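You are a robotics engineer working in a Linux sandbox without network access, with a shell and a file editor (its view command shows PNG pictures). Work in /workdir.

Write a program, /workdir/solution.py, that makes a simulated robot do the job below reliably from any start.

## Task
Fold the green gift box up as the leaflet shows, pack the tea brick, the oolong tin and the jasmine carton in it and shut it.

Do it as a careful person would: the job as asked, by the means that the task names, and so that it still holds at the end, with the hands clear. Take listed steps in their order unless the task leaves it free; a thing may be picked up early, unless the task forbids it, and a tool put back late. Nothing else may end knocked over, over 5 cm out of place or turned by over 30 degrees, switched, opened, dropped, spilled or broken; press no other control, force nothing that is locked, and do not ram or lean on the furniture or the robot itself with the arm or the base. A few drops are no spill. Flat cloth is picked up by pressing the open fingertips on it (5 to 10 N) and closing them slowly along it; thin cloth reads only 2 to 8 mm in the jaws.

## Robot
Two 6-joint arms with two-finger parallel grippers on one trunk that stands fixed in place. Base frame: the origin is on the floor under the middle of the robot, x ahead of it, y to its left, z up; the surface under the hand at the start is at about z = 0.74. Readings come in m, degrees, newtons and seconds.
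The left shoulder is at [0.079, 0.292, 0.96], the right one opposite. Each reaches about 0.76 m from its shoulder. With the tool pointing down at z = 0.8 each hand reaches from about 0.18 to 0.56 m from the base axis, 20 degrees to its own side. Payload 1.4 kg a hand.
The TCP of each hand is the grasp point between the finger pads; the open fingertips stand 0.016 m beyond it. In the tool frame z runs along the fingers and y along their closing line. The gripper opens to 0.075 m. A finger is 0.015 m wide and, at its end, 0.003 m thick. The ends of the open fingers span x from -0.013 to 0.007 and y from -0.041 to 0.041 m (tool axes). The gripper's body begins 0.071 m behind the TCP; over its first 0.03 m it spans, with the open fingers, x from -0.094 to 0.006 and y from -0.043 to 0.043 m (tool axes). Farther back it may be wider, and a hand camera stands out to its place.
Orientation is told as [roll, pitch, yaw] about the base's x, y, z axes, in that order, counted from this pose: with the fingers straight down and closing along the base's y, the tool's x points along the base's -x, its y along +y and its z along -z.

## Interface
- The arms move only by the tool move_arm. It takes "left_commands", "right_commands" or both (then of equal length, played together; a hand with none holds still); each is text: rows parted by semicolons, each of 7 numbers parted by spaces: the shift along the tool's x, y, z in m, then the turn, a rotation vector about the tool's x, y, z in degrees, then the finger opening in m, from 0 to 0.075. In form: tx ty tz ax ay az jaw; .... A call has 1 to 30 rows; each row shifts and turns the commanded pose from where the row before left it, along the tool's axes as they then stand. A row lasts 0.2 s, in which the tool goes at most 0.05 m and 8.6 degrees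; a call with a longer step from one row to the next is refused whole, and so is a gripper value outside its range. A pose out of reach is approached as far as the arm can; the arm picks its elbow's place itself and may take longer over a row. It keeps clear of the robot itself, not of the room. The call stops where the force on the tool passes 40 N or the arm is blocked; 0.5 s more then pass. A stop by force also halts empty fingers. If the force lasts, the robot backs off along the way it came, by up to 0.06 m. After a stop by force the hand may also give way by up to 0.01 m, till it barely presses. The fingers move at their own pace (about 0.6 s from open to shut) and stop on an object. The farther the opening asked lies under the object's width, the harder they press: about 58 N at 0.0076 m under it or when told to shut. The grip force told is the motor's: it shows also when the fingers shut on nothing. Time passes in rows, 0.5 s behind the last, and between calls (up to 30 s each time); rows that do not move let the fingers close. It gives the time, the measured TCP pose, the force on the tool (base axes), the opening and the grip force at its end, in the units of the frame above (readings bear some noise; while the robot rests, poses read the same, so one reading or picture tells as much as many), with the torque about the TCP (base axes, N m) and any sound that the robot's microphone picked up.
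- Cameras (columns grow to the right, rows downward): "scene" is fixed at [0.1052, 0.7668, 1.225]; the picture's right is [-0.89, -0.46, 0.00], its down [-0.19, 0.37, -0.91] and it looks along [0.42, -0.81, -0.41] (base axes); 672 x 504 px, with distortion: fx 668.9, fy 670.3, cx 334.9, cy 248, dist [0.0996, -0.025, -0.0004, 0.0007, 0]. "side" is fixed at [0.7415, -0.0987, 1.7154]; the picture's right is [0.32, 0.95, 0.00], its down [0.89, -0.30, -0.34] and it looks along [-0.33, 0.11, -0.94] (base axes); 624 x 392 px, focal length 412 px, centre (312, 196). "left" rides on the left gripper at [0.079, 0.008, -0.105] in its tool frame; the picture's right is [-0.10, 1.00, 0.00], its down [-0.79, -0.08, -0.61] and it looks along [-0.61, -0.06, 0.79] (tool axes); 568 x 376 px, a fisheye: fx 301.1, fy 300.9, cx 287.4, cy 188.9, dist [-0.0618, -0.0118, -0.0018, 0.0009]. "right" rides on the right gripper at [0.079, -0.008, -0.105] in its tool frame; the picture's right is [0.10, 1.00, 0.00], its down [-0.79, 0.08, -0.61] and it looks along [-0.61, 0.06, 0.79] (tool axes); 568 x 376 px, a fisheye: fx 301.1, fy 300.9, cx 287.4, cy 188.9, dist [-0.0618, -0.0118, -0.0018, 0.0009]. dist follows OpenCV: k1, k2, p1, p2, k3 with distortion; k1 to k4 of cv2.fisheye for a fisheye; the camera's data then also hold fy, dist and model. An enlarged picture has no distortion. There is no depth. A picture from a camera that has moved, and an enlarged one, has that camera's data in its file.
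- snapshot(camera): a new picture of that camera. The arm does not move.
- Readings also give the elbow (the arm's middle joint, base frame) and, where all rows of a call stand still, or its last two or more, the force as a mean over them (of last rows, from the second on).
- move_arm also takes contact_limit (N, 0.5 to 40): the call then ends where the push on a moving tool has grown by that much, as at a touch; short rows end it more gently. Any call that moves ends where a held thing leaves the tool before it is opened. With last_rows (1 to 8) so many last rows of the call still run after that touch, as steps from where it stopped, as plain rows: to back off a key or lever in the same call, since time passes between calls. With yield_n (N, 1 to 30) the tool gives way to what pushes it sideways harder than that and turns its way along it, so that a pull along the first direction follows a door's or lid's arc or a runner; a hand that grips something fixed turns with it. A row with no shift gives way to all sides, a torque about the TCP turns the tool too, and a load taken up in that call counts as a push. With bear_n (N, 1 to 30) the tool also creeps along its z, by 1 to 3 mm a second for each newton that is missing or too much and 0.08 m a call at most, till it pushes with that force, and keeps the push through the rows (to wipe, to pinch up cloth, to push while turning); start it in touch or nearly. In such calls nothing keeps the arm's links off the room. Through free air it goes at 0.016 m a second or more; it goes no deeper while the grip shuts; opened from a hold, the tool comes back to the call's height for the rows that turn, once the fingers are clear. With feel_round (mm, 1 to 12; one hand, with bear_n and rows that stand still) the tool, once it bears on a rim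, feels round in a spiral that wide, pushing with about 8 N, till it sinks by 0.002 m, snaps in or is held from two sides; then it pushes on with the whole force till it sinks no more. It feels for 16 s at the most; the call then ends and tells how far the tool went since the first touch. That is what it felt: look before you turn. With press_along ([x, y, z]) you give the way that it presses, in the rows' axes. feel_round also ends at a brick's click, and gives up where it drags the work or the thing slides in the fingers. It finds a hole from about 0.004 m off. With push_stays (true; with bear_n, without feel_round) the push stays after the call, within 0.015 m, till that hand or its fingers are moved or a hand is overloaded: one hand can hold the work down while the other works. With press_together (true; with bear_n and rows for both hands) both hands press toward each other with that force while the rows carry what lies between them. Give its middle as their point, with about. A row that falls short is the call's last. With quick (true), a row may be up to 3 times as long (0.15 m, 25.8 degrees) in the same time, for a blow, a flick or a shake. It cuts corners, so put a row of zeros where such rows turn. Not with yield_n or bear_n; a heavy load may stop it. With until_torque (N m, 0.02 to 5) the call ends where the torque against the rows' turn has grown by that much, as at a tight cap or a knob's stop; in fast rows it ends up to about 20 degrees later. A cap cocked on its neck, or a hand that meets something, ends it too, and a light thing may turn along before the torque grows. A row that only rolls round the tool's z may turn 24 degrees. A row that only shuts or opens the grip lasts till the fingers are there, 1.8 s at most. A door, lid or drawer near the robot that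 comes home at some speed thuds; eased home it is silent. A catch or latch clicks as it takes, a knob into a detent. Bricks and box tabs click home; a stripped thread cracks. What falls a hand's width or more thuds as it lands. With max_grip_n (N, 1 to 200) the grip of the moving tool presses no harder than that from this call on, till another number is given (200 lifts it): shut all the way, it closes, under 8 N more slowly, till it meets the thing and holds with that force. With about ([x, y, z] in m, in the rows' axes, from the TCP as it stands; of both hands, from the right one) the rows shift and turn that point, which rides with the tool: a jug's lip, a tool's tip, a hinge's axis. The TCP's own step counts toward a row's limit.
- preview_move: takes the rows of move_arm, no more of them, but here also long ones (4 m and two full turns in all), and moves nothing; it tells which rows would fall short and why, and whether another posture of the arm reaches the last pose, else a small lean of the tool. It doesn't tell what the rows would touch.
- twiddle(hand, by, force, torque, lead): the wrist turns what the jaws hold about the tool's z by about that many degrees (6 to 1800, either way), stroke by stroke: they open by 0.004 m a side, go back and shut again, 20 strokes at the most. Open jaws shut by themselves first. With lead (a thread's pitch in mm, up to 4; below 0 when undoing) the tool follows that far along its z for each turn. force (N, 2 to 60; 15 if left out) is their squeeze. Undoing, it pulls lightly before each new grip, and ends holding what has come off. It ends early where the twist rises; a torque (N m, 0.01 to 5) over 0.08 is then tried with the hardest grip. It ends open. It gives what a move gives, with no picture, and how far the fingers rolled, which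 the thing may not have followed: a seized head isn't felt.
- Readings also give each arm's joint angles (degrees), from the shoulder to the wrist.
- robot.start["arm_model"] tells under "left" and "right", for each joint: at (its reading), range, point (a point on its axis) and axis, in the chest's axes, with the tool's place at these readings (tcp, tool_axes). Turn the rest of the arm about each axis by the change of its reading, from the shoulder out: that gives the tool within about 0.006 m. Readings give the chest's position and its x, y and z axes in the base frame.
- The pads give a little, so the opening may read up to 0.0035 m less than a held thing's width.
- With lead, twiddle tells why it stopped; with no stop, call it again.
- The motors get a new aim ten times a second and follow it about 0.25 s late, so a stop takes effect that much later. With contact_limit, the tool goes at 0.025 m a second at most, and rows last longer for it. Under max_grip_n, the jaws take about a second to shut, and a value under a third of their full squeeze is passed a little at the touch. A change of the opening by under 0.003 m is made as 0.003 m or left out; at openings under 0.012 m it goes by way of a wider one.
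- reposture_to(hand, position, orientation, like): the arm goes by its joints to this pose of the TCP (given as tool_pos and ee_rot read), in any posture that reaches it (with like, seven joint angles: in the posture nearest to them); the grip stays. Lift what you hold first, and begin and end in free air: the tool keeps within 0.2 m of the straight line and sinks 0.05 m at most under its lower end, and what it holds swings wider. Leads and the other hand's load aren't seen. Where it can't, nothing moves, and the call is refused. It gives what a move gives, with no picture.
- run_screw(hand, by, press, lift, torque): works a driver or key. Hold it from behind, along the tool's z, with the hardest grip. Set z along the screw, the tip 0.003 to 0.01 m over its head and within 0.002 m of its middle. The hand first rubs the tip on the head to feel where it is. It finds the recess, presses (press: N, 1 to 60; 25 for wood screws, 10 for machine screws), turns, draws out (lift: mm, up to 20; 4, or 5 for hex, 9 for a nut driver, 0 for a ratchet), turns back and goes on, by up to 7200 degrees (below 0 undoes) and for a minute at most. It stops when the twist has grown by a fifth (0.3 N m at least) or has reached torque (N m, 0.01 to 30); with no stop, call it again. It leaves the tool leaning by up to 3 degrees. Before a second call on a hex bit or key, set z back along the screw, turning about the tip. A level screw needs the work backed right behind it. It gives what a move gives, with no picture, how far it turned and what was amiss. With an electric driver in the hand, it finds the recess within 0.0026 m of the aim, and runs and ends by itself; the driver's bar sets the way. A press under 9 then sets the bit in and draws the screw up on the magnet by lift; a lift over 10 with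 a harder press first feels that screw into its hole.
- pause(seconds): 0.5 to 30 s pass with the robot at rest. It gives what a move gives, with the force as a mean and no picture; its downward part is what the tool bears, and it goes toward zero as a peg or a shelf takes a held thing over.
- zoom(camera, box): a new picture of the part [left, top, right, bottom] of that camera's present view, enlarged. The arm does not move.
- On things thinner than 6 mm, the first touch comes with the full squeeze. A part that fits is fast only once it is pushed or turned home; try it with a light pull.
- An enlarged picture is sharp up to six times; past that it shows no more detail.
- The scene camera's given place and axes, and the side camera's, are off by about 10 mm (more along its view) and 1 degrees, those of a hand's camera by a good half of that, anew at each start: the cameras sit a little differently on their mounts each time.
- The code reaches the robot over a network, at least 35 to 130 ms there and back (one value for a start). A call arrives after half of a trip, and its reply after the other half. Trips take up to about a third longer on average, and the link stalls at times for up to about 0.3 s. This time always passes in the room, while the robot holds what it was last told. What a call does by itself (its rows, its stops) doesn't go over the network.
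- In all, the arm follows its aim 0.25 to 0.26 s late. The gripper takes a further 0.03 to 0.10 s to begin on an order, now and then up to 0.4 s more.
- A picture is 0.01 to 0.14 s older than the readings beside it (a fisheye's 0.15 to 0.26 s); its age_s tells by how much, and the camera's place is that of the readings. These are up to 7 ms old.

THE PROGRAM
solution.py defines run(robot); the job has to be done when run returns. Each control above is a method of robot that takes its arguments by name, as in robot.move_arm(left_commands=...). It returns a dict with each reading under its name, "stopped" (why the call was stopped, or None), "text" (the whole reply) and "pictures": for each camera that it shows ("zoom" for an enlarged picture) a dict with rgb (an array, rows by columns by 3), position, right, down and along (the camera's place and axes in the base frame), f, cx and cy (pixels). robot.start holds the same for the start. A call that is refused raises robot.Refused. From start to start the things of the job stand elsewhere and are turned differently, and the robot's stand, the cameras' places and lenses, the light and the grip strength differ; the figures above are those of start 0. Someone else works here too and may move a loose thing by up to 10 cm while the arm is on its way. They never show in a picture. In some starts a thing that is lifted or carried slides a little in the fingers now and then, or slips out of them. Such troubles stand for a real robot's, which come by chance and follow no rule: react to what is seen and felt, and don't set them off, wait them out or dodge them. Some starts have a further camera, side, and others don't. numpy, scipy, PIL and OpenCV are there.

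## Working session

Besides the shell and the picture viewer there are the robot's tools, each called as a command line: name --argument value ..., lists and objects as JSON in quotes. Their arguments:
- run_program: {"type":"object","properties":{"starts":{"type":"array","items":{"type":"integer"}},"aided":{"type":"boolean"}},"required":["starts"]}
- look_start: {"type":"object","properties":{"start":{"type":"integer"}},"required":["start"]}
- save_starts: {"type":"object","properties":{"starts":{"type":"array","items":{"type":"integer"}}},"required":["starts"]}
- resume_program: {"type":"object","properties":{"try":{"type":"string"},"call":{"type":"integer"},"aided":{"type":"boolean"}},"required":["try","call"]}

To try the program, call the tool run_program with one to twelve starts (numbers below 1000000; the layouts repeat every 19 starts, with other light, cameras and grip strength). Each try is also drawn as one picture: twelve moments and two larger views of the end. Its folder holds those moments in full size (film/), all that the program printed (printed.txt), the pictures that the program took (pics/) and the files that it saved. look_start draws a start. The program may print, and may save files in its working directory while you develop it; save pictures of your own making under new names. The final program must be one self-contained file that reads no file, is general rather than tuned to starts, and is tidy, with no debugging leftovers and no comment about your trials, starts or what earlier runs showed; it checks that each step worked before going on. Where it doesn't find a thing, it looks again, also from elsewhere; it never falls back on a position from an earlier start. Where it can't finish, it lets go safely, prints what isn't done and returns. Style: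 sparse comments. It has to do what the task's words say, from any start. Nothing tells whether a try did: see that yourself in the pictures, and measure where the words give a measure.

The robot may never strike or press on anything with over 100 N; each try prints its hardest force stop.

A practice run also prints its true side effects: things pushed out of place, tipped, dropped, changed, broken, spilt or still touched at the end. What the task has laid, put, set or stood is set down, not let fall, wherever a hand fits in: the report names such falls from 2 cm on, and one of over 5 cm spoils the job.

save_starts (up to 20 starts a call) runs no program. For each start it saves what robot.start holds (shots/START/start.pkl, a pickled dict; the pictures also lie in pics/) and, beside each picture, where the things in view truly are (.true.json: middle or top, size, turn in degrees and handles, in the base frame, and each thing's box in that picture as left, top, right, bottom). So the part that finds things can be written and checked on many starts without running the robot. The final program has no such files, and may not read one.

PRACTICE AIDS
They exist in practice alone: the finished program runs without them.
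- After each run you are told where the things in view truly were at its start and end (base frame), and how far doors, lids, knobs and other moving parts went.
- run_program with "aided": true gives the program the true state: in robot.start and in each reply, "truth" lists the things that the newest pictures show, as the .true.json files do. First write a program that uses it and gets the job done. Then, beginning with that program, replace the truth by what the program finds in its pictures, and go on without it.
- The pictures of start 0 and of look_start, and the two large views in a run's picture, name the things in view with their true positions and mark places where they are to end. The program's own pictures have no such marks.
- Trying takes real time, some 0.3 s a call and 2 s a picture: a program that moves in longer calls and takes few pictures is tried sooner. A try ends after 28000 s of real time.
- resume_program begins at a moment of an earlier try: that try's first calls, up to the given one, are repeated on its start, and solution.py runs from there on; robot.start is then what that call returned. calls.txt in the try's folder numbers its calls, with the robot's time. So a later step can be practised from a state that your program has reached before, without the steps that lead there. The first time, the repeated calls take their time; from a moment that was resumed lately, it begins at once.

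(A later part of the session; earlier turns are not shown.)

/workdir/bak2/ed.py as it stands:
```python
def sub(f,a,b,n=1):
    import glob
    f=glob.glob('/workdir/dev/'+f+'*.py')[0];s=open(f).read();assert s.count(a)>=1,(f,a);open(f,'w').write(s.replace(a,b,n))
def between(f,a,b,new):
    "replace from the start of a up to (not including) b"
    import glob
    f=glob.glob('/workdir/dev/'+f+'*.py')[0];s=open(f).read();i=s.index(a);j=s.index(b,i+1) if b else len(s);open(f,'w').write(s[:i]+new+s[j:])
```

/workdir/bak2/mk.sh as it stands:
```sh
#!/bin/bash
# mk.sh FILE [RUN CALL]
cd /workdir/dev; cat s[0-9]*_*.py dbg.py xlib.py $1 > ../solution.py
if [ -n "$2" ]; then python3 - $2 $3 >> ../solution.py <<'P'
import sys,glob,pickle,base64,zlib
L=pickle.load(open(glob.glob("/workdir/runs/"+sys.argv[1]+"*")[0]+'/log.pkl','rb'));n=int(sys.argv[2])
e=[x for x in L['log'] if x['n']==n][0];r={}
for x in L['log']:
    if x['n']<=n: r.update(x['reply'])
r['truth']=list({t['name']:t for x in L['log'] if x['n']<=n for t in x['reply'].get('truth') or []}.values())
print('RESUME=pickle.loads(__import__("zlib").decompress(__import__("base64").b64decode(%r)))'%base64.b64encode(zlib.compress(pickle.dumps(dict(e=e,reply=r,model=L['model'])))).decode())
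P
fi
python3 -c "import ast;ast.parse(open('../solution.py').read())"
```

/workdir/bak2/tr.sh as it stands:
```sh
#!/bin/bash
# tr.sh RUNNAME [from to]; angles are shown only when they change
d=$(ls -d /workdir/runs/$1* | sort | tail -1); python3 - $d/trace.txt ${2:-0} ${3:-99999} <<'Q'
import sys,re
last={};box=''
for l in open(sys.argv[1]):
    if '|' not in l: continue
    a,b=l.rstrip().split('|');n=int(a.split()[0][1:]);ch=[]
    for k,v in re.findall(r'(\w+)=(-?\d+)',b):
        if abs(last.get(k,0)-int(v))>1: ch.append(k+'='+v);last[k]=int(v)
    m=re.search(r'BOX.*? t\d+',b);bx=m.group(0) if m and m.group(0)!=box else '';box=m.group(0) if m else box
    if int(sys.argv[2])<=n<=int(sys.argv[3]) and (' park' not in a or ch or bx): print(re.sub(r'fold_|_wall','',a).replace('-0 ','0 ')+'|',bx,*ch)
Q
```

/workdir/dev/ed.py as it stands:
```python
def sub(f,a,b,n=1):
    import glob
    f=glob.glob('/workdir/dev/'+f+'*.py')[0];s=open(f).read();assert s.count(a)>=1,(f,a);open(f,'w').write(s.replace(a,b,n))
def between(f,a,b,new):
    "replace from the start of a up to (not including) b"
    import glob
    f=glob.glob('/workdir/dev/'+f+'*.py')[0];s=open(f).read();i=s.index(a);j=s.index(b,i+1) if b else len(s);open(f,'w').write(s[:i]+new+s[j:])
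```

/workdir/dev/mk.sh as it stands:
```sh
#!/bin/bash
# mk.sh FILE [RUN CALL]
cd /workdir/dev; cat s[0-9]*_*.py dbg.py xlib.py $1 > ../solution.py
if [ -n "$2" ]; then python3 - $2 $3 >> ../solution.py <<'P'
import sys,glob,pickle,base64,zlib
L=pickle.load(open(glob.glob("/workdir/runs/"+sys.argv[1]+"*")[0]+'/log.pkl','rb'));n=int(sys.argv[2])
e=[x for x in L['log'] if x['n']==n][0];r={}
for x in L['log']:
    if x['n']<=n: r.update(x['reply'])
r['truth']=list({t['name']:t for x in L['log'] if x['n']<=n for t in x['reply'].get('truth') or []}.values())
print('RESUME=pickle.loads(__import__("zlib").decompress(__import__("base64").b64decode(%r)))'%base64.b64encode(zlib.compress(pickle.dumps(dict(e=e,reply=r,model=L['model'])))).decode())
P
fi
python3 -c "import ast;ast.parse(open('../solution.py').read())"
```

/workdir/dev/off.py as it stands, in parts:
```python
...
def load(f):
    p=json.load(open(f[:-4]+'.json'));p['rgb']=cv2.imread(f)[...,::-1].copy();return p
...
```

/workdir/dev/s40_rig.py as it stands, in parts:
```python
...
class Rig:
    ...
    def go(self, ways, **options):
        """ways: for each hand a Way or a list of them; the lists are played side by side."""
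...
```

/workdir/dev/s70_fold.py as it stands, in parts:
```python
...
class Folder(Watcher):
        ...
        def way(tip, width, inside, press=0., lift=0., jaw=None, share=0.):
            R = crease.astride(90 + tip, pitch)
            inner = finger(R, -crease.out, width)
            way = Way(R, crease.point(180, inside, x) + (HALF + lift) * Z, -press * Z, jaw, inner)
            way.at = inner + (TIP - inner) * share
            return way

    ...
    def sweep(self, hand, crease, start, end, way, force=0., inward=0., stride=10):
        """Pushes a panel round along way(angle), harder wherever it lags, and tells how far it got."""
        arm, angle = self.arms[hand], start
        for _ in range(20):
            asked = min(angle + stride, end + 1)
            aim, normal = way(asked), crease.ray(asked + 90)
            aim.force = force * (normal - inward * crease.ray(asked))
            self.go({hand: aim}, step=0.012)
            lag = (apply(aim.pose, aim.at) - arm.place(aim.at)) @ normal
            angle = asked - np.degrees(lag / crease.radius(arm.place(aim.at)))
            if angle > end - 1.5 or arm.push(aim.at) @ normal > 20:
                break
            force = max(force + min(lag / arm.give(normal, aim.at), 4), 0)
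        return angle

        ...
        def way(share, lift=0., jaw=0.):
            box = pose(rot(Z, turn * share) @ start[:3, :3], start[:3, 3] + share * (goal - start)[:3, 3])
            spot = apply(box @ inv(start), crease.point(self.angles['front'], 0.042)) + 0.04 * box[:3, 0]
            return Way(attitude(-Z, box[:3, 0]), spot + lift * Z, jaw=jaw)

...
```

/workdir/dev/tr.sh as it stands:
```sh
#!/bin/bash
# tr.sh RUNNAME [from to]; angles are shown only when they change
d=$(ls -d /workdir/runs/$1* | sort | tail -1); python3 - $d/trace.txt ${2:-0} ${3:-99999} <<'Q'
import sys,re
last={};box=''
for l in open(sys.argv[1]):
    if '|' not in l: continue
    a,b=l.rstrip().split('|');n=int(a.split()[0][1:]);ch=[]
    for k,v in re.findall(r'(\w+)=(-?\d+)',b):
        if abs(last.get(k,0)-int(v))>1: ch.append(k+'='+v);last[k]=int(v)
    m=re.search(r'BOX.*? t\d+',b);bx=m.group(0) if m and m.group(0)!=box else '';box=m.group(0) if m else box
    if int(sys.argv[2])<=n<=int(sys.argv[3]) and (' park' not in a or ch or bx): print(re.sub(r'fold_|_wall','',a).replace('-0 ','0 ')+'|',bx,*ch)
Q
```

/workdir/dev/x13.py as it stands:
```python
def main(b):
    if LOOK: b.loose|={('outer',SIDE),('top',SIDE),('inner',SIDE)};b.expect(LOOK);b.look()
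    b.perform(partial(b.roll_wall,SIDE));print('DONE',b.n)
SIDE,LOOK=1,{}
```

```bash
cd /workdir/dev; python3 - <<'E'
import pickle
for r,h,a,b in (('090_start81','left',454,474),('091_start74','right',414,419),('084_start74','right',437,442)):
    L=pickle.load(open(f'/workdir/runs/{r}/log.pkl','rb'))['log']
    print(r,[(e['n'],e['reply'][h+'_finger_force'],round(e['reply'][h+'_grip_width']*1e3,1)) for e in L if a<=e['n']<=b])
E
cat > e15.py <<'E'
from ed import *
sub('s70','''        for _ in range(20):
            self.go({hand: way(90, 70, 110, 90, 0.002)}, hold=4)
''','''        for count in range(20):  # tilting the hand lifts tabs that drag on the base
            self.go({hand: way(90, 70, 110, max(90 - 5 * count, 80), 0.002)}, hold=4)
''')
E
python3 e15.py; sed -i "s/^SIDE,LOOK=.*/SIDE,LOOK=-1,{'front':90}/" x13.py; ./mk.sh x13.py 083_start81 428
```

```text
090_start81 [(454, 25.1, 20.0), (455, 49.7, 19.4), (456, 48.4, 19.1), (457, 46.7, 18.8), (458, 45.5, 18.6), (459, 44.4, 18.3), (460, 42.4, 18.0), (461, 41.4, 18.0), (462, 39.8, 17.7), (463, 38.1, 17.4), (464, 36.2, 16.8), (465, 35.0, 16.5), (466, 32.6, 16.2), (467, 33.7, 8.7), (468, 34.4, 8.7), (469, 34.4, 8.7), (470, 39.8, 8.7), (471, 7.8, 9.3), (472, 4.8, 9.6), (473, 0.0, 30.4), (474, 0.0, 30.4)]
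091_start74 [(414, 1.5, 9.7), (415, 53.9, 8.4), (416, 7.0, 9.2), (417, 4.9, 9.5), (418, 0.2, 30.5), (419, 0.0, 30.5)]
084_start74 [(437, 0.1, 30.5), (438, 4.4, 9.7), (439, 4.7, 9.7), (440, 4.0, 9.7), (441, 0.0, 29.4), (442, 0.2, 29.4)]
```

resume_program --try "082_start81" --call 444 --aided true

```text
start 81: the program ran to its end; ended at 912 s after 62 calls; force stops 0; side effects: none; picture: runs/092_start81/film.png
truly, at the start (base frame, m): green gift box middle [0.446, 0.052, 0.741], turned -73.0 degrees; tea brick middle [0.381, 0.357, 0.75], turned 10.0 degrees; green gift box inside top [0.45, 0.053, 0.743], turned -73.0 degrees; oolong tin middle [0.604, 0.382, 0.751], turned 175.0 degrees; jasmine carton middle [0.427, -0.235, 0.751], turned 30.0 degrees; green gift box left inner wall middle [0.392, 0.231, 0.741], turned to 0.0 degrees (shut 90.0, open 0.0); green gift box left wall top middle [0.401, 0.2, 0.741], turned to 0.0 degrees (shut 90.0, open 0.0); green gift box left front ear middle [0.335, 0.137, 0.741], turned to -0.0 degrees (shut 90.0, open 0.0); green gift box left outer wall middle [0.41, 0.169, 0.741], turned to -0.0 degrees (shut 90.0, open 0.0); green gift box left back ear middle [0.491, 0.185, 0.741], turned to 0.0 degrees (shut 90.0, open 0.0); green gift box front wall middle [0.367, 0.028, 0.741], turned to 0.0 degrees (shut 90.0, open 0.0); green gift box left lid wing middle [0.574, 0.199, 0.741], turned to 0.0 degrees (shut 90.0, open 0.0); green gift box back wall middle [0.526, 0.076, 0.741], turned to -0.0 degrees (shut 90.0, open 0.0); green gift box right inner wall middle [0.501, -0.126, 0.741], turned to 0.0 degrees (shut 90.0, open 0.0); green gift box lid middle [0.604, 0.1, 0.741], turned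 to -0.0 degrees (shut 90.0, open 0.0); green gift box right front ear middle [0.401, -0.08, 0.741], turned to -0.0 degrees (shut 90.0, open 0.0)
truly, at the end (base frame, m): green gift box middle [0.357, -0.012, 0.741], turned -92.0 degrees; tea brick middle [0.392, 0.392, 0.75], turned 87.0 degrees; green gift box inside top [0.361, -0.012, 0.743], turned -92.0 degrees; oolong tin middle [0.503, 0.388, 0.751], turned 87.0 degrees; jasmine carton middle [0.413, -0.461, 0.751], turned 87.0 degrees; green gift box right lid wing middle [0.41, -0.116, 0.853], turned to 1.1 degrees (shut 90.0, open 0.0); green gift box left lid wing middle [0.416, 0.09, 0.853], turned to 0.1 degrees (shut 90.0, open 0.0); green gift box tuck flap middle [0.409, -0.013, 0.929], turned to 14.0 degrees (shut 90.0, open 0.0); green gift box right wall top middle [0.355, -0.102, 0.8], turned to 89.0 degrees (shut 90.0, open 0.0); green gift box left wall top middle [0.36, 0.078, 0.8], turned to 81.0 degrees (shut 90.0, open 0.0); green gift box right front ear middle [0.324, -0.101, 0.769], turned to 89.5 degrees (shut 90.0, open 0.0); green gift box right outer wall middle [0.355, -0.105, 0.771], turned to 89.5 degrees (shut 90.0, open 0.0); green gift box left front ear middle [0.329, 0.079, 0.769], turned to 89.5 degrees (shut 90.0, open 0.0); green gift box left outer wall middle [0.36, 0.082, 0.771], turned to 89.6 degrees (shut 90.0, open 0.0); green gift box right inner wall middle [0.355, -0.098, 0.771], turned to 90.3 degrees (shut 90.0, open 0.0); green gift box left inner wall middle [0.36, 0.075, 0.772], turned to 98.2 degrees (shut 90.0, open 0.0)
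truly, parts that move: green gift box left inner wall turns from 90 (shut) to 0 (open) degrees: 0 at the start, 0 to 109.7 on the way, 98.2 at the end; green gift box left wall top turns from 90 (shut) to 0 (open) degrees: 0 at the start, -0.1 to 98.3 on the way, 81 at the end; green gift box left front ear turns from 90 (shut) to 0 (open) degrees: -0 at the start, -0 to 90.1 on the way, 89.5 at the end; green gift box left outer wall turns from 90 (shut) to 0 (open) degrees: -0 at the start, -0 to 90.4 on the way, 89.6 at the end; green gift box left back ear turns from 90 (shut) to 0 (open) degrees: 0 at the start, 0 to 90 on the way, 89.5 at the end; green gift box front wall turns from 90 (shut) to 0 (open) degrees: 0 at the start, 0 to 90.7 on the way, 89.4 at the end; green gift box left lid wing turns from 90 (shut) to 0 (open) degrees: 0 at the start, 0 to 0.1 on the way, 0.1 at the end; green gift box back wall turns from 90 (shut) to 0 (open) degrees: -0 at the start, -0 to 89.3 on the way, 89.3 at the end
#432 371 -2 -90 front=90 back=88 tuck=14 Lfe=93 Rfe=90 Lbe=90 Rbe=90 Rout=90 Rtop=84 Rinn=96; #478 click, click; #490 Lfe=90 Lout=91 Ltop=84 Linn=96; DONE 490
```

```bash
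cd /workdir/dev; ./tr.sh 092_start81 446 520 | cut -c1-130
```

```text
#446 roll:1406 l -78 -16 70 f 2 1 -7 g52 |  Ltop=54
#447 roll:1418 l -81 -16 56 f 1 1 -7 g52 | BOX -1 0 1 y-2 t0 Lout=84 Ltop=84
#448 roll:1418 l -81 -17 49 f 1 1 -7 g52 |  Linn=14 Ltop=93
#449 roll:1418 l -81 -17 44 f 1 1 -9 g49 |  Linn=33 Ltop=86
#450 roll:1418 l -78 -18 33 f 0 1 -6 g43 |  Lout=88 Ltop=98
#451 roll:1418 l -80 -18 31 f 0 1 -8 g39 |  Linn=40
#452 roll:1418 l -81 -18 29 f -1 1 -7 g32 | BOX -2 0 -0 y-2 t0 Linn=47
#453 roll:1418 l -84 -18 27 f -2 1 -6 g24 |  Linn=58
#454 roll:1418 l -85 -18 27 f -3 1 -5 g20 | BOX -2 0 1 y-2 t0 Linn=64
#455 roll:1418 l -87 -19 27 f -4 2 -4 g19 |  Linn=66 Ltop=95
#456 roll:1422 l -84 -19 27 f -1 2 -3 g19 |  Linn=69 Ltop=93
#457 roll:1422 l -87 -18 28 f 1 1 -5 g12 | BOX -2 0 -0 y-2 t0 Linn=100 Ltop=73
#458 roll:1422 l -88 -18 29 f 4 1 -7 g11 | BOX -2 1 1 y-1 t1 Linn=110 Lout=90 Ltop=68
#459 roll:1422 l -88 -18 29 f 4 1 -7 g11 | 
#460 roll:1422 l -88 -18 29 f 4 1 -7 g11 | 
#461 roll:1422 l -89 -18 29 f 4 1 -7 g11 | 
#462 roll:1422 l -89 -18 29 f 4 1 -7 g11 | BOX -3 1 1 y-1 t1
#463 roll:1422 l -89 -18 29 f 4 1 -7 g11 | 
#464 roll:1422 l -89 -18 29 f 4 1 -7 g11 | 
#465 roll:1422 l -89 -18 29 f 4 1 -7 g11 | 
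#466 roll:1422 l -89 -18 28 f 4 1 -7 g11 | 
#467 roll:1422 l -89 -18 28 f 4 1 -7 g11 | 
#468 roll:1422 l -89 -19 28 f 4 1 -7 g11 | 
#469 roll:1422 l -89 -19 28 f 4 1 -7 g11 | 
#470 roll:1422 l -89 -19 28 f 4 1 -7 g11 | 
#471 roll:1422 l -89 -19 28 f 4 1 -7 g11 | 
#472 roll:1422 l -89 -19 28 f 4 1 -7 g11 | 
#473 roll:1422 l -89 -19 28 f 4 1 -7 g11 | 
#474 roll:1422 l -89 -19 28 f 4 1 -7 g11 | 
#475 roll:1422 l -90 -19 28 f 4 1 -7 g11 | 
#476 draw_tabs:1438 l -90 -19 28 f 0 1 -4 g9 | BOX -4 1 1 y-1 t0 Linn=101 Ltop=79
#477 draw_tabs:1439 l -90 -20 26 f 2 3 -23 g9 | BOX -4 1 -0 y-1 t0
#478 draw_tabs:1437 l -90 -22 36 f 0 1 0 g9 | BOX -4 1 1 y-1 t0 Linn=99 Ltop=81
#479 draw_tabs:1438 l -90 -22 36 f 0 1 0 g9 | 
#480 draw_tabs:1439 l -91 -23 34 f 1 2 -21 g9 | 
#481 draw_tabs:1443 l -85 -16 23 f 1 2 -6 g30 | 
#482 draw_tabs:1444 l -87 -20 87 f 0 1 -1 g30 | 
#483 roll:1426 r 43 -52 112 f 0 0 -1 g35 | BOX -4 1 -0 y-1 t0
#485 park:945 l -193 -41 259 f 0 0 0 g75 | BOX -4 0 -0 y-2 t0
```

```bash
cd /workdir/dev; ls; wc -l s[0-9]*_*.py; cat s70_fold.py
```

```text
box.py
cal1.py
cal2.py
cal3.py
cal_6.pkl
cal_7.pkl
cals.py
cam.py
close.pkl
col.pkl
col.py
dbg.py
di.py
dry.py
ds.py
dv.py
e1.py
e10.py
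e11.py
e12.py
e13.py
e14.py
e15.py
e2.py
e3.py
e4.py
e5.py
e6.py
e7.py
e8.py
e9.py
ed.py
fits.pkl
flat.py
fr.py
frames.pkl
geo.py
io.pkl
kin.py
lib0.py
lib1.py
looks.pkl
mk.sh
mont.py
off.py
old
pv.py
rect.py
rep.pkl
rep.py
s10_math.py
s20_box.py
s30_flat.py
s35_view.py
s37_items.py
s40_rig.py
s50_cal.py
s60_job.py
s65_look.py
s70_fold.py
s80_pack.py
s85_lid.py
s90_task.py
stiff.py
t1.py
t10.py
t11.py
t12.py
t13.py
t14.py
t15.py
t16.py
t17.py
t18.py
t19.py
t2.py
t20.py
t21.py
t22.py
t23.py
t3.py
t30.py
t31.py
t32.py
t33.py
t34.py
t35.py
t36.py
t37.py
t38.py
t4.py
t40.py
t41.py
t42.py
t43.py
t44.py
t45.py
t5.py
t50.py
t51.py
t52.py
t6.py
t61.py
t62.py
t63.py
t64.py
t65.py
t66.py
t67.py
t68.py
t69.py
t7.py
t70.py
t71.pkl
t71.py
t72.py
t73.py
t8.py
t9.py
tr.sh
v.py
x1.py
x10.py
x12.py
x13.py
x2.py
x3.py
x4.py
x5.py
x6.py
x7.py
x8.py
x9.py
xlib.py
z.py
  166 s10_math.py
  116 s20_box.py
   62 s30_flat.py
  225 s35_view.py
   53 s37_items.py
  155 s40_rig.py
   78 s50_cal.py
  105 s60_job.py
  174 s65_look.py
  334 s70_fold.py
  158 s80_pack.py
  121 s85_lid.py
  199 s90_task.py
 1946 total
SPOTS = np.array([(x, y, 0.003) for x, y in [(0, -.08), (0, 0), (0, .08), (0, .16), (0, .2), (0, .24)]]
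                 + [(s * x, y, 0.003) for s in (-1, 1) for x, y in
                    [(.06, -.08), (.06, 0), (.06, .08), (.06, .14), (.06, .19), (.05, .24), (.12, -.025), (.12, .025), (.18, -.02), (.18, .02)]])


class Folder(Watcher):
    def crease(self, name):
        return Crease(self.box, name, self.angles)

    def finger(self, hand, p, force=(0, 0, 0), lean=25):
        """Shut fingers that point down at p (base frame), leaning to their own side."""
        return Way(attitude((0.15, -self.arms[hand].side * np.tan(np.radians(lean)), -1), -X), p, force, jaw=0)

    def slide_blank(self, goal):
        """One stroke of two fingertips that takes the flat blank toward the goal."""
        start, turn = self.box, wrap(yaw_of(goal) - yaw_of(self.box))
        turn += np.clip(turn / 2, -6, 6)  # the fingertips slip a little
        share = 1 / np.ceil(abs(turn) / 50 + 1e-6)
        first, last = apply(start, CENTROID), apply(goal, CENTROID)
        track = [pose(rot(Z, yaw_of(start) + turn * u), first + (last - first) * u) @ pose(p=-CENTROID)
                 for u in np.linspace(0, share, 6)]
        spots = np.array([apply(M, SPOTS) for M in track])
        off = np.abs(spots[..., 0] - 0.39).max(0)
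        apart = (spots[:, :, None, 1] - spots[:, None, :, 1]).min(0)
        left, right = (np.array([min(self.ease(hand, self.finger(hand, a), self.finger(hand, b)), 0.8) for a, b in zip(*spots[::5])])
                       for hand in self.arms)
        merit = np.minimum(apart, 0.24) - 0.2 * apart - 1.2 * np.maximum(off[:, None], off) + 0.6 * (left[:, None] + right)
        pair = np.unravel_index(np.argmax(merit), merit.shape)
        lines = {hand: spots[:, k] for hand, k in zip(self.arms, pair)}
        self.go({hand: [self.finger(hand, line[0] + lift * Z) for lift in (0.06, 0.012)] for hand, line in lines.items()})
        self.go({hand: self.finger(hand, line[0], -5 * Z) for hand, line in lines.items()}, step=0.01)
        for hand, line in lines.items():
            line += self.arms[hand].place() - line[0]
        pull = {hand: unit(line[-1] - line[-2]) * 2.5 - 5 * Z for hand, line in lines.items()}
        self.go({hand: [self.finger(hand, b, unit(b - a) * 2.5 - 5 * Z) for a, b in zip(line, line[1:])]
                 for hand, line in lines.items()}, step=0.012)
        for _ in range(3 * (share == 1)):
            lag = {hand: (line[-1] - self.arms[hand].place()) * (1, 1, 0) for hand, line in lines.items()}
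            if np.abs(list(lag.values())).max() > 0.005:
                pull = {hand: pull[hand] + np.clip(lag[hand] * 150, -2, 2) for hand in lines}
                self.go({hand: self.finger(hand, line[-1], pull[hand]) for hand, line in lines.items()}, step=0.008)
        self.go({hand: [self.finger(hand, arm.place() + lift * Z) for lift in (0.002, 0.06)] for hand, arm in self.arms.items()},
                step=0.015)

    def pinch(self, hand, name, length, tilt, grip, pitch=0, x=0.):
        """Takes a lying panel between its crease and its edge and tips the hand to raise it."""
        crease, arm = self.crease(name), self.arms[hand]
        inside = min((OPEN - length) * 0.6, 0.013)

        def way(tip, width, inside, press=0., lift=0., jaw=None, share=0.):
            R = crease.astride(90 + tip, pitch)
            inner = finger(R, -crease.out, width)
            way = Way(R, crease.point(180, inside, x) + (HALF + lift) * Z, -press * Z, jaw, inner)
            way.at = inner + (TIP - inner) * share
            return way

        self.travel({hand: way(-3, OPEN, inside, lift=0.065, jaw=OPEN)})
        self.go({hand: way(-3, OPEN, inside, lift=0.004)})
        self.settle(hand)
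        self.go({hand: way(-3, OPEN, inside, 22, share=0.2)}, step=0.01)
        self.go({hand: way(-3, length + inside - 0.002, inside - 0.002, 22, jaw=0.03, share=0.2)}, hold=5, max_grip_n=min(grip, 16))
        if arm.width > length * np.cos(np.radians(self.angles[name])) - 0.008:
            for tip, force in ((10, min(grip, 16)), (tilt, grip)):
                self.go({hand: way(tip, arm.width, 0.003, 21)}, step=0.005, turn=3, max_grip_n=force)
            self.call('pause', seconds=4)
        else:
            tilt = 0
        self.go({hand: way(tilt, OPEN, 0.006, 2, jaw=OPEN)}, hold=2)
        self.go({hand: [way(0, OPEN, inside, lift=0.01), way(0, OPEN, inside, lift=0.08)]}, max_grip_n=200)

    def sweep(self, hand, crease, start, end, way, force=0., inward=0., stride=10):
        """Pushes a panel round along way(angle), harder wherever it lags, and tells how far it got."""
        arm, angle = self.arms[hand], start
        for _ in range(20):
            asked = min(angle + stride, end + 1)
            aim, normal = way(asked), crease.ray(asked + 90)
            aim.force = force * (normal - inward * crease.ray(asked))
            self.go({hand: aim}, step=0.012)
            lag = (apply(aim.pose, aim.at) - arm.place(aim.at)) @ normal
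            angle = asked - np.degrees(lag / crease.radius(arm.place(aim.at)))
            if angle > end - 1.5 or arm.push(aim.at) @ normal > 20:
                break
            force = max(force + min(lag / arm.give(normal, aim.at), 4), 0)
        return angle

    def tuck_height(self):
        return apply(panel_frames(self.angles)['tuck'], (0, 0.267, 0))[2]

    def fold_back_wall(self, end):
        """The left hand holds the base while the right one gets under the lid and lays the back wall over."""
        crease, rest = self.crease('back'), self.angles['back']
        lying = rest < 42

        def holder(lift, press=0.):
            spot = crease.point(180, 0.07 if lying else 0.097, 0.01)
            return Way(crease.astride(124 if lying else 142, 10), spot + (HALF + lift) * Z, -press * Z, 0)

        def under(radius, angle, tool, force=0., gap=0.):
            return Way(crease.astride(tool, 10), crease.point(angle, radius, 0.01, 0.004 + gap), force * crease.ray(angle + 90), 0)

        def pusher(angle, radius=0.046, force=0., gap=0.):
            return under(radius, angle, np.interp(angle, (65, 110, 155), (28, 32, 68)), force, gap)

        self.go({LEFT: [holder(0.08), holder(0.01)]})
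        self.go({LEFT: holder(0, 12 if lying else 9)}, step=0.01)
        if lying:
            low = np.interp(self.tuck_height(), (0.008, 0.02), (2.1, 3.4))
            self.go({RIGHT: [under(0.25, 18, 36), under(0.228, low + 1, 36)]})
            self.go({RIGHT: under(0.226, low, 36)})
            self.settle(RIGHT)
            self.go({RIGHT: under(0.201, low + 0.6, 36)}, step=0.005)
            arc = [(0.185, 15, 33), (0.168, 35, 25), (0.152, 55, 24), (0.145, 75, 25), (0.145, 95, 28), (0.145, 114, 32)]
            self.go({RIGHT: [under(*a, 2) for a in arc]}, step=0.02)
            self.call('pause', seconds=4)
            self.go({RIGHT: [under(*a) for a in arc[:1:-1]] + [under(0.2, 30, 35)]})
        else:
            self.go({RIGHT: [under(0.2, 30, 35), pusher(rest, 0.045, gap=0.02), pusher(rest, gap=0.005)]})
            self.settle(RIGHT)
            reached = self.sweep(RIGHT, crease, max(rest, 65), end, pusher)
            self.call('pause', seconds=8)
            self.go({RIGHT: [pusher(angle) for angle in np.linspace(reached, 60, 6)] + [under(0.2, 30, 35)]}, step=0.015)
        self.go({LEFT: [holder(0.002), holder(0.06)]}, step=0.015)

    def fold_front_wall(self, end):
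        """The left hand takes the front wall by its faces and lays it over; the right one keeps the box from sliding."""
        crease, back, rest = self.crease('front'), self.crease('back'), self.angles['front']

        def grip(angle, radius=0.043, jaw=0., down=0.):
            return Way(crease.astride(max(angle, 38), 22), crease.point(angle, radius, 0.015), -down * Z, jaw)

        def pusher(angle, tool=None, jaw=0.03):
            R = crease.astride(tool or np.interp(angle, (120, 155), (95, 72)), 22)
            return Way(R, crease.point(angle, 0.046, 0.015, 0.002), jaw=jaw, at=finger(R, crease.out, jaw))

        def stop(gap, lift, force=(0, 0, 0)):
            return Way(back.astride(33, 10), back.point(0, 0.004 + gap, 0.015) + lift * Z, force, 0)

        self.go({LEFT: [grip(max(rest, 50), 0.12, 0.026), grip(rest, 0.075, 0.026), grip(rest, jaw=0.026)],
                 RIGHT: [stop(0.12, 0.1), stop(0.03, 0.02), stop(0.008, 0.004)]})
        self.settle(LEFT, RIGHT)
        self.go({LEFT: grip(max(rest, 38), down=4)}, hold=4)
        self.go({LEFT: [grip(a, down=np.interp(a, (40, 90, 118), (5, 8, 12))) for a in np.linspace(max(rest, 38), 118, 7)]},
                step=0.008, turn=5)
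        self.go({RIGHT: [stop(0, 0.002, -2 * back.out), stop(0, 0, -3 * back.out - 6 * Z)]}, step=0.005)
        self.go({LEFT: [pusher(120, 116, 0.012), pusher(120, 116, 0.012), pusher(122)]}, turn=5)
        reached = self.sweep(LEFT, crease, 122, end, pusher, 1.5, 0.15)
        self.call('pause', seconds=8)
        self.go({LEFT: [pusher(a) for a in np.linspace(reached, 95, 5)] + [grip(90, jaw=0.03), grip(90, 0.1, 0.03)]}, step=0.012)
        self.go({RIGHT: [stop(0.006, 0.006), stop(0.12, 0.1)]})

    def at(self, x, y, z=0.):
        return apply(self.box, (x, y, z))

    def aim(self, along, stalk):
        return attitude(self.box[:3, :3] @ along, self.box[:3, :3] @ stalk)

    def turn_box(self, goal):
        """The right hand takes the front wall by its faces and slides the box round to the goal."""
        crease, start = self.crease('front'), self.box
        turn = wrap(yaw_of(goal) - yaw_of(start))

        def way(share, lift=0., jaw=0.):
            box = pose(rot(Z, turn * share) @ start[:3, :3], start[:3, 3] + share * (goal - start)[:3, 3])
            spot = apply(box @ inv(start), crease.point(self.angles['front'], 0.042)) + 0.04 * box[:3, 0]
            return Way(attitude(-Z, box[:3, 0]), spot + lift * Z, jaw=jaw)

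        self.travel({RIGHT: way(0, 0.06, 0.035)})
        self.go({RIGHT: way(0, jaw=0.035)})
        self.settle(RIGHT)
        self.jaws(RIGHT, 0)
        held = self.arms[RIGHT].width > 0.001
        if held:
            self.go({RIGHT: [way(u) for u in np.linspace(0, 1, 6)]}, step=0.015, turn=6)
            self.box = goal
        self.jaws(RIGHT, 0.035)
        self.go({RIGHT: way(float(held), 0.09, 0.035)})

    def hold_base(self, side, x=0.025, jaw=0.054):
        """The hand on this side pins the base, its open jaws propping the long walls; returns the ways that let go."""
        hand, R = RIGHT if side > 0 else LEFT, self.aim((-side * 0.5, 0, -1), side * X)

        def way(back, lift, jaw, press=0.):
            return Way(R, self.at(side * (x + back), 0, 0.003 + lift), -press * Z, jaw, TIP + 0.006 * X)

        self.travel({hand: way(0.07, 0.1, 0.03)})
        self.go({hand: way(0, 0.008, 0.03)})
        self.settle(hand)
        self.go({hand: way(0, -0.001, jaw, 3)}, step=0.005)
        self.go({hand: way(0, 0, jaw, 21)}, step=0.01)
        return {hand: [way(0, 0, jaw, 2), way(0, 0.012, 0.03), way(0.07, 0.1, 0.03)]}

    def fold_ear(self, name, end):
        """A fingertip swings the ear round past its place, so that it springs back to a right angle."""
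        (kind, side), crease, rest = name, self.crease(name), self.angles[name]
        hand, back = RIGHT if side > 0 else LEFT, kind == 'back ear'

        def way(angle, gap=0., lift=0.):
            yaw = np.interp(angle, (-25, 60, 152), (-10, 5, 42) if back else (5, -5, -15))
            roll = np.interp(angle, (60, 152), (-45, -63)) if back else np.interp(angle, (-25, 60), (-18, 0))
            along = rot(Z, -yaw * side) @ rot(Y, -side * (43 if back else 55)) @ (-side * X)
            R = self.aim(along, rot(along, roll * side) @ Z)
            p = crease.point(angle, 0.038, 0, np.interp(angle, (0, 90), (0.014, 0.005)) + gap)
            return Way(R, p + crease.ahead * (TABLE + 0.031 + lift - p[2]), jaw=0)

        self.travel({hand: way(rest, 0.03, 0.06)})
        self.go({hand: way(rest, 0.015)})
        self.go({hand: [way(a) for a in np.linspace(rest, end, 10)]}, step=0.012)
        self.settle(hand)
        self.call('pause', seconds=7)
        self.go({hand: [way(a) for a in np.linspace(end, 80, 5)] + [way(70, 0.02, 0.08)]}, step=0.015)

    def roll(self, side):
        """One hand holds the box by its front wall; the other gets under the side wall and rolls it into the slots."""
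        hand, other = (RIGHT, LEFT)[::side]
        a, start, across = self.angles, self.box, self.box[:3, 0] * side
        bend = a['top', side] + a['inner', side]
        wall, front = lambda: self.crease(('outer', side)), self.crease('front')

        def holder(angle, radius=0.03, jaw=0., tip=0., press=0.):
            turn, heel = rot(start[:3, 0], -tip), apply(start, (0, 0.055, 0))
            R = attitude(across * 0.5 - front.ray(angle), -across)
            return Way(turn @ R, heel + turn @ (front.point(angle, radius) - across * 0.045 - heel), -press * Z, jaw)

        def track():
            self.box = pose(p=0.85 * across * ((self.arms[other].place() - anchor) @ across)) @ start

        def nudge(angle, x=0.112):
            return Way(wall().astride(38), self.crease('back').point(angle, 0.112, 0, 0.008) + x * across, jaw=0)

        def scoop(radius, lift):
            return Way(wall().astride(38, 20), wall().point(0, radius, -0.02) + lift * Z, jaw=0)

        def lifter(angle, radius=0.048, lift=0.):
            R = wall().astride(max(angle - np.interp(bend, (50, 115), (48, 18)), 32), 20)
            return Way(R, wall().point(angle, radius, -0.02, 0.002) + lift * Z, jaw=OPEN, at=finger(R, across, OPEN))

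        def way(outer, top, inner, tool, jaw=None, radius=0.04, force=0., gap=0.):
            fold = Crease(self.box, ('inner', side), {('outer', side): outer, ('top', side): top})
            R, p = wall().astride(tool, 20), fold.point(inner, radius, -0.02, 0.002)
            if jaw is None:
                jaw = ((wall().origin - p) @ across + HALF + gap) / np.sin(np.radians(tool))
            return Way(R, p, force * fold.ray(inner + 80), jaw, finger(R, -across, jaw))

        self.clicks = 0
        self.travel({other: holder(a['front'], 0.09, 0.035)})
        self.go({other: holder(a['front'], jaw=0.035)})
        self.settle(other)
        self.jaws(other, 0)
        if self.arms[other].width < 0.001:
            raise Hitch('the front wall was missed')
        anchor = self.arms[other].place()
        self.go({other: [holder(91), holder(91, press=8)]}, step=0.008)
        if a['back'] < 84:
            behind = min(a['back'], 80) - 9
            self.travel({hand: nudge(behind, 0.16)})
            self.go({hand: nudge(behind)})
            self.go({hand: nudge(99)}, step=0.012, hold=3)
            self.go({hand: [nudge(behind), nudge(behind, 0.16)]})
        if bend < 50:
            self.travel({hand: scoop(0.15, 0.05)})
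            self.go({hand: scoop(0.14, 0.005)})
            self.settle(hand)
            self.go({other: [holder(90), holder(90, tip=13)]}, step=0.008)
            self.go({hand: scoop(0.11, 0.004)}, step=0.008)
            self.go({other: [holder(90, press=2), holder(90, press=14)]}, step=0.008)
            track()
            self.go({hand: [way(15, 4, 4, 35, 0), way(35, 7, 7, 33, 0), way(55, 8, 8, 33, 0, 0.035), way(75, 8, 8, 35, 0, 0.028),
                            way(90, 8, 8, 40, 0, 0.025), way(90, 20, 12, 50, 0, 0.025, 2), way(90, 35, 12, 65, 0, 0.025, 2)]}, step=0.012)
            track()
            self.go({hand: [way(90, 35, 12, 65, jaw, 0.025, 1) for jaw in np.linspace(0.004, 0.052, 13)]})
            track()
            self.go({hand: way(90, 68, 12, 70, 0.052, 0.025, 2)}, step=0.008)
        else:
            low = max(a['outer', side] - 18, 9)
            self.go({other: holder(90, press=14)}, step=0.008)
            track()
            self.travel({hand: lifter(low, 0.1, 0.03)})
            self.go({hand: [lifter(low, 0.08)] + [lifter(angle) for angle in np.linspace(low, 92, 7)]}, step=0.01)
        for hem in range(100, 181, 10):
            radius, tool = np.interp(hem, (100, 135, 180), (0.027, 0.046, 0.04)), np.interp(hem, (100, 140, 180), (74, 83, 90))
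            top, gap = np.interp(hem, (130, 170), (90, 72)), np.interp(hem, (105, 130), (0.014 * (bend < 50), 0))
            track()
            aim = way(90, top, hem - top, tool, radius=radius, force=3, gap=gap)
            self.go({hand: aim}, step=0.008)
            if self.arms[hand].place(aim.at)[2] > apply(aim.pose, aim.at)[2] + 0.02:
                raise Hitch('the side wall does not roll over')
        for count in range(20):  # tilting the hand lifts tabs that drag on the base
            self.go({hand: way(90, 70, 110, max(90 - 5 * count, 80), 0.002)}, hold=4)
            if self.arms[hand].width < 0.0105:
                break
        self.draw_tabs(side)
        self.go({other: [holder(90)] + [holder(90, jaw=0.035)] * 3 + [holder(90, 0.11, 0.035)]}, step=0.02)

    def astride_wall(self, side, z, jaw, press=0.):
        return Way(self.crease(('outer', side)).astride(90, 20), self.at(side * 0.0895, -0.02, z), -press * Z, jaw)

    def draw_tabs(self, side):
        """Fingers that squeeze the rolled wall ease their grip and slide down it, which draws its tabs into the slots."""
        hand, way = RIGHT if side > 0 else LEFT, partial(self.astride_wall, side)
        for stroke, grip in enumerate((4, 5, 9)):
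            z = 0.036 if stroke else 0.022
            if stroke:
                self.go({hand: [way(0.012, 0.014)] * 3 + [way(z, 0.014), way(z, 0.002)]}, step=0.01, hold=4, max_grip_n=200)
            self.go({hand: way(z, 0.002)}, hold=3, max_grip_n=grip)
            self.go({hand: way(z - 0.01, 0.002, 2 * grip + 4)}, step=0.005, hold=2)
            if self.clicks >= 2:
                break
        jaw = 0.03 if self.clicks else OPEN
        self.go({hand: way(0.014, jaw)}, hold=2, max_grip_n=200)
        self.go({hand: way(0.085, jaw)}, step=0.015)

    def regrip_wall(self, side):
        hand = RIGHT if side > 0 else LEFT
        self.travel({hand: self.astride_wall(side, 0.1, 0.04)})
        self.go({hand: self.astride_wall(side, 0.022, 0.04)}, step=0.015)
        self.go({hand: self.astride_wall(side, 0.022, 0.002)}, hold=5)
        self.draw_tabs(side)

    def press_wall(self, side):
        """A fingertip on the rolled wall pushes its tabs down into the slots."""
        hand, R = RIGHT if side > 0 else LEFT, self.aim((0, 0.35, -1), side * X)
        way = lambda lift, press=0.: Way(R, self.at(side * 0.0875, -0.01, 0.062 + lift), -press * Z, 0, TIP + 0.001 * X)
        self.travel({hand: way(0.05)})
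        self.go({hand: way(0.006)})
        self.settle(hand)
        self.go({hand: [way(0, 3), way(0, 22)]}, step=0.008, hold=2)
        self.go({hand: [way(0), way(0.05)]}, step=0.015)


def finger(R, toward, width):
    """The inside of that fingertip which lies on the side `toward`, in tool axes."""
    return TIP + Y * np.sign(R[:, 1] @ toward) * width / 2
```

```bash
cd /workdir/dev; cat s90_task.py; cat x13.py; cat mk.sh; cat ed.py
```

```text
GRIPS = 16, 12, 22
ITEMS = {'tea brick': (-0.03, -0.03), 'oolong tin': (0.03, -0.003), 'jasmine carton': (0.046, 0.044)}


class Task(Closer):
    def __init__(self, robot):
        super().__init__(robot)
        self.middle = 0.38

    def repeat(self, tries, what, done, attempt, check=None):
        """Attempts a step, and looks at the outcome, until it is done."""
        for count in range(tries):
            if done():
                return
            try:
                attempt(count)
            except Hitch:
                self.withdraw()
            (check or self.look)()
        if not done():
            raise GiveUp(what)

    def survey(self):
        self.locate_blank()
        self.calibrate(3)
        self.middle = np.clip(apply(self.box, box_points({}))[:, 0].max() - 0.225, 0.355, 0.405)
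        self.find_items(ITEMS)

    def room(self, spot, name):
        return min(np.linalg.norm((M - spot)[:2, 3]) for other, M in self.items.items() if other != name)

    def handy(self, name):
        return abs(self.items[name][1, 3]) > 0.2 and self.packing_grip(name)[0] > 0.35

    def stow(self, name):
        """Sets the item down beside the work, out of the hands' way and ready to be picked up."""
        x, y, _ = self.items[name][:3, 3]
        row = 0.41 if y > 0 else -0.455
        spots = [flat_pose(far, row + np.sign(row) * out, -90) for far in np.arange(0.39, 0.52, 0.02) for out in (0, 0.03, 0.06, -0.12)]
        spots.sort(key=lambda M: abs(M[1, 3] - row) + 0.2 * abs(M[0, 3] - x) - 10 * min(self.room(M, name), 0.1))
        grips = sorted(self.grips(name), key=lambda grip: -min(grip[0], 0.7))[:4]
        if grips[0][0] < 0.36:
            return self.drag(name)
        self.shift(name, *first_good((self.way_to(spot, name, *grip) for spot in spots for grip in grips), 0.35)[1:])

    def clear_table(self):
        for name in sorted(ITEMS, key=lambda name: -abs(self.items[name][1, 3])):
            self.repeat(9, f'the {name} could not be set aside',
                        lambda: not -0.43 < self.items[name][1, 3] < 0.385 and self.handy(name),
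                        lambda _: self.stow(name), lambda: self.find_again(name))

    def place_blank(self):
        """Slides the blank sideways on, so that each hand faces one of the long walls."""
        goal = flat_pose(self.middle, 0, 180)
        slide = lambda *within: self.repeat(14, 'the blank could not be slid into place', lambda: close_to(self.box, goal, *within),
                                            lambda _: self.slide_blank(goal), self.locate_blank)
        self.locate_blank()
        slide(0.02, 7)
        self.calibrate(7)
        slide(0.03, 10)
        self.take_sights()
        self.look()

    def raise_long_walls(self):
        a = self.angles

        def back(count):
            if a['back'] < 42 and self.tuck_height() < (0.0095 if count < 6 else 0.007):
                self.expect({'tuck': a['tuck'] + 6})
                self.pinch(RIGHT, 'tuck', 0.0508, 25 if count else 18, GRIPS[count % 3])
            else:
                self.expect({'back': 57 if a['back'] < 42 else 85})
                self.fold_back_wall(162)

        def front(count):
            if a['front'] < 20:
                self.expect({'front': a['front'] + 8})
                self.pinch(LEFT, 'front', 0.0575, 30 if count else 18, GRIPS[count % 3], 15 if count else 0, 0.02)
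            else:
                self.expect({'front': 88})
                self.fold_front_wall(155 if a['front'] < 45 else 162)

        self.repeat(14, 'the back wall is not up', lambda: a['back'] > 72, back)
        self.repeat(14, 'the front wall is not up', lambda: a['front'] > 72, front)

    def square_box(self):
        goal = flat_pose(0.365, 0, -90, self.box[2, 3])
        self.repeat(4, 'the box could not be turned to the robot', lambda: close_to(self.box, goal, 0.016, 6), lambda _: self.turn_box(goal))

    def fold_ears(self, side):
        out = lambda: [name for name in (('back ear', side), ('front ear', side)) if self.angles[name] < 72]

        def fold(count):
            self.square_box()
            self.expect(dict.fromkeys(out(), 87))
            let_go = self.hold_base(-side)
            for ear in out():
                self.fold_ear(ear, 155 + 3 * count)
            self.go(let_go)

        self.repeat(4, 'an ear is not folded in', lambda: not out(), fold)

    def roll_wall(self, side):
        a = self.angles
        rolled = {('outer', side): 90, ('top', side): 84, ('inner', side): 96, ('front ear', side): 90, ('back ear', side): 90}
        standing = lambda: a['outer', side] > 80 and a['top', side] + a['inner', side] > 160

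        def roll(count):
            self.square_box()
            self.expect({**rolled, 'front': 90, 'back': 90})
            (self.roll if not standing() else self.press_wall if count % 2 else self.regrip_wall)(side)
            if self.clicks >= 2:
                self.fix(rolled)

        self.repeat(8, 'a side wall is not locked', lambda: standing() and ('top', side) not in self.loose, roll)

    def packed(self, name):
        return (np.abs(apply(inv(self.box), self.items[name][:3, 3])[:2]) < (0.075, 0.04)).all()

    def pack_item(self, name):
        def put(_):
            self.square_box()
            self.pack(name, *ITEMS[name]) if self.handy(name) else self.stow(name)

        def check():
            self.look()
            if not (any(self.note_item(name, view, self.at(0, 0, 0.003), 0.07) for view in self.close_views) and self.packed(name)):
                self.find_again(name)

        self.fix({'front': 90, 'back': 90})
        self.repeat(9, f'the {name} is not in the box', lambda: self.packed(name), put, check)

    def fold_in_wing(self, side):
        def fold(count):
            self.square_box()
            self.expect({('wing', side): 91})
            self.fold_wing(side, 158 + 4 * count)

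        self.repeat(4, 'a wing of the lid is not folded', lambda: self.angles['wing', side] > 84, fold)
        self.fix({('wing', side): 91})

    def shut_lid(self):
        a = self.angles

        def shut(count):
            if a['lid'] < 8:
                self.square_box()
            bent = a['tuck'] > 56
            self.expect({'lid': 90, 'tuck': 90} if bent else {'lid': -13, 'tuck': 65})
            if a['lid'] > 58 and a['tuck'] > 85:
                return self.press_lid()
            let_go = self.pin_wall(-0.085, -0.04) if bent else self.pin_wall(-0.074, -0.035)
            self.lead_tuck() if bent else self.bend_tuck(120 + 4 * count)
            self.go(let_go)

        self.repeat(7, 'the lid is not shut', lambda: a['lid'] > 87, shut)

    def steps(self):
        sides = {RIGHT: 1, LEFT: -1}.items()
        return ([('find the blank and the teas', self.survey), ('set the teas aside', self.clear_table),
                 ('slide the blank into place', self.place_blank), ('raise the long walls', self.raise_long_walls)]
                + [(f'fold in the {word} ears', partial(self.fold_ears, side)) for word, side in sides]
                + [(f'roll and lock the {word} wall', partial(self.roll_wall, side)) for word, side in sides]
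                + [(f'pack the {name}', partial(self.pack_item, name)) for name in ITEMS]
                + [(f'fold the {word} wing', partial(self.fold_in_wing, side)) for word, side in sides]
                + [('shut the lid', self.shut_lid)])

    def perform(self, step):
        """Every step first sees what is left to do, so it can be begun anew after a hitch."""
        try:
            step()
        except Hitch:
            self.withdraw()
            step()

    def let_go(self):
        """Lowers a held item till it rests, opens the hands and takes them away."""
        for hand, arm in self.arms.items():
            if self.carrying and 0.03 < arm.width < 0.06:
                with suppress(Hitch):
                    self.go({hand: Way(arm.pose[:3, :3], np.r_[arm.place()[:2], TABLE + 0.007])}, step=0.008, contact_limit=12)
                self.jaws(hand, arm.width + 0.015, hold=3)
        self.carrying = False
        self.withdraw()
        self.park()


def run(robot):
    task = Task(robot)
    steps = task.steps()
    for count, (_, step) in enumerate(steps):
        try:
            task.perform(step)
        except Exception as trouble:
            with suppress(Hitch):
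                task.let_go()
            print(f'Stopped: {trouble}. Not done:', ', '.join(what for what, _ in steps[count:]))
            return
    print('The box is folded, packed and shut.')
def main(b):
    if LOOK: b.loose|={('outer',SIDE),('top',SIDE),('inner',SIDE)};b.expect(LOOK);b.look()
    b.perform(partial(b.roll_wall,SIDE));print('DONE',b.n)
SIDE,LOOK=-1,{'front':90}
#!/bin/bash
# mk.sh FILE [RUN CALL]
cd /workdir/dev; cat s[0-9]*_*.py dbg.py xlib.py $1 > ../solution.py
if [ -n "$2" ]; then python3 - $2 $3 >> ../solution.py <<'P'
import sys,glob,pickle,base64,zlib
L=pickle.load(open(glob.glob("/workdir/runs/"+sys.argv[1]+"*")[0]+'/log.pkl','rb'));n=int(sys.argv[2])
e=[x for x in L['log'] if x['n']==n][0];r={}
for x in L['log']:
    if x['n']<=n: r.update(x['reply'])
r['truth']=list({t['name']:t for x in L['log'] if x['n']<=n for t in x['reply'].get('truth') or []}.values())
print('RESUME=pickle.loads(__import__("zlib").decompress(__import__("base64").b64decode(%r)))'%base64.b64encode(zlib.compress(pickle.dumps(dict(e=e,reply=r,model=L['model'])))).decode())
P
fi
python3 -c "import ast;ast.parse(open('../solution.py').read())"
def sub(f,a,b,n=1):
    import glob
    f=glob.glob('/workdir/dev/'+f+'*.py')[0];s=open(f).read();assert s.count(a)>=1,(f,a);open(f,'w').write(s.replace(a,b,n))
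def between(f,a,b,new):
    "replace from the start of a up to (not including) b"
    import glob
    f=glob.glob('/workdir/dev/'+f+'*.py')[0];s=open(f).read();i=s.index(a);j=s.index(b,i+1) if b else len(s);open(f,'w').write(s[:i]+new+s[j:])
```

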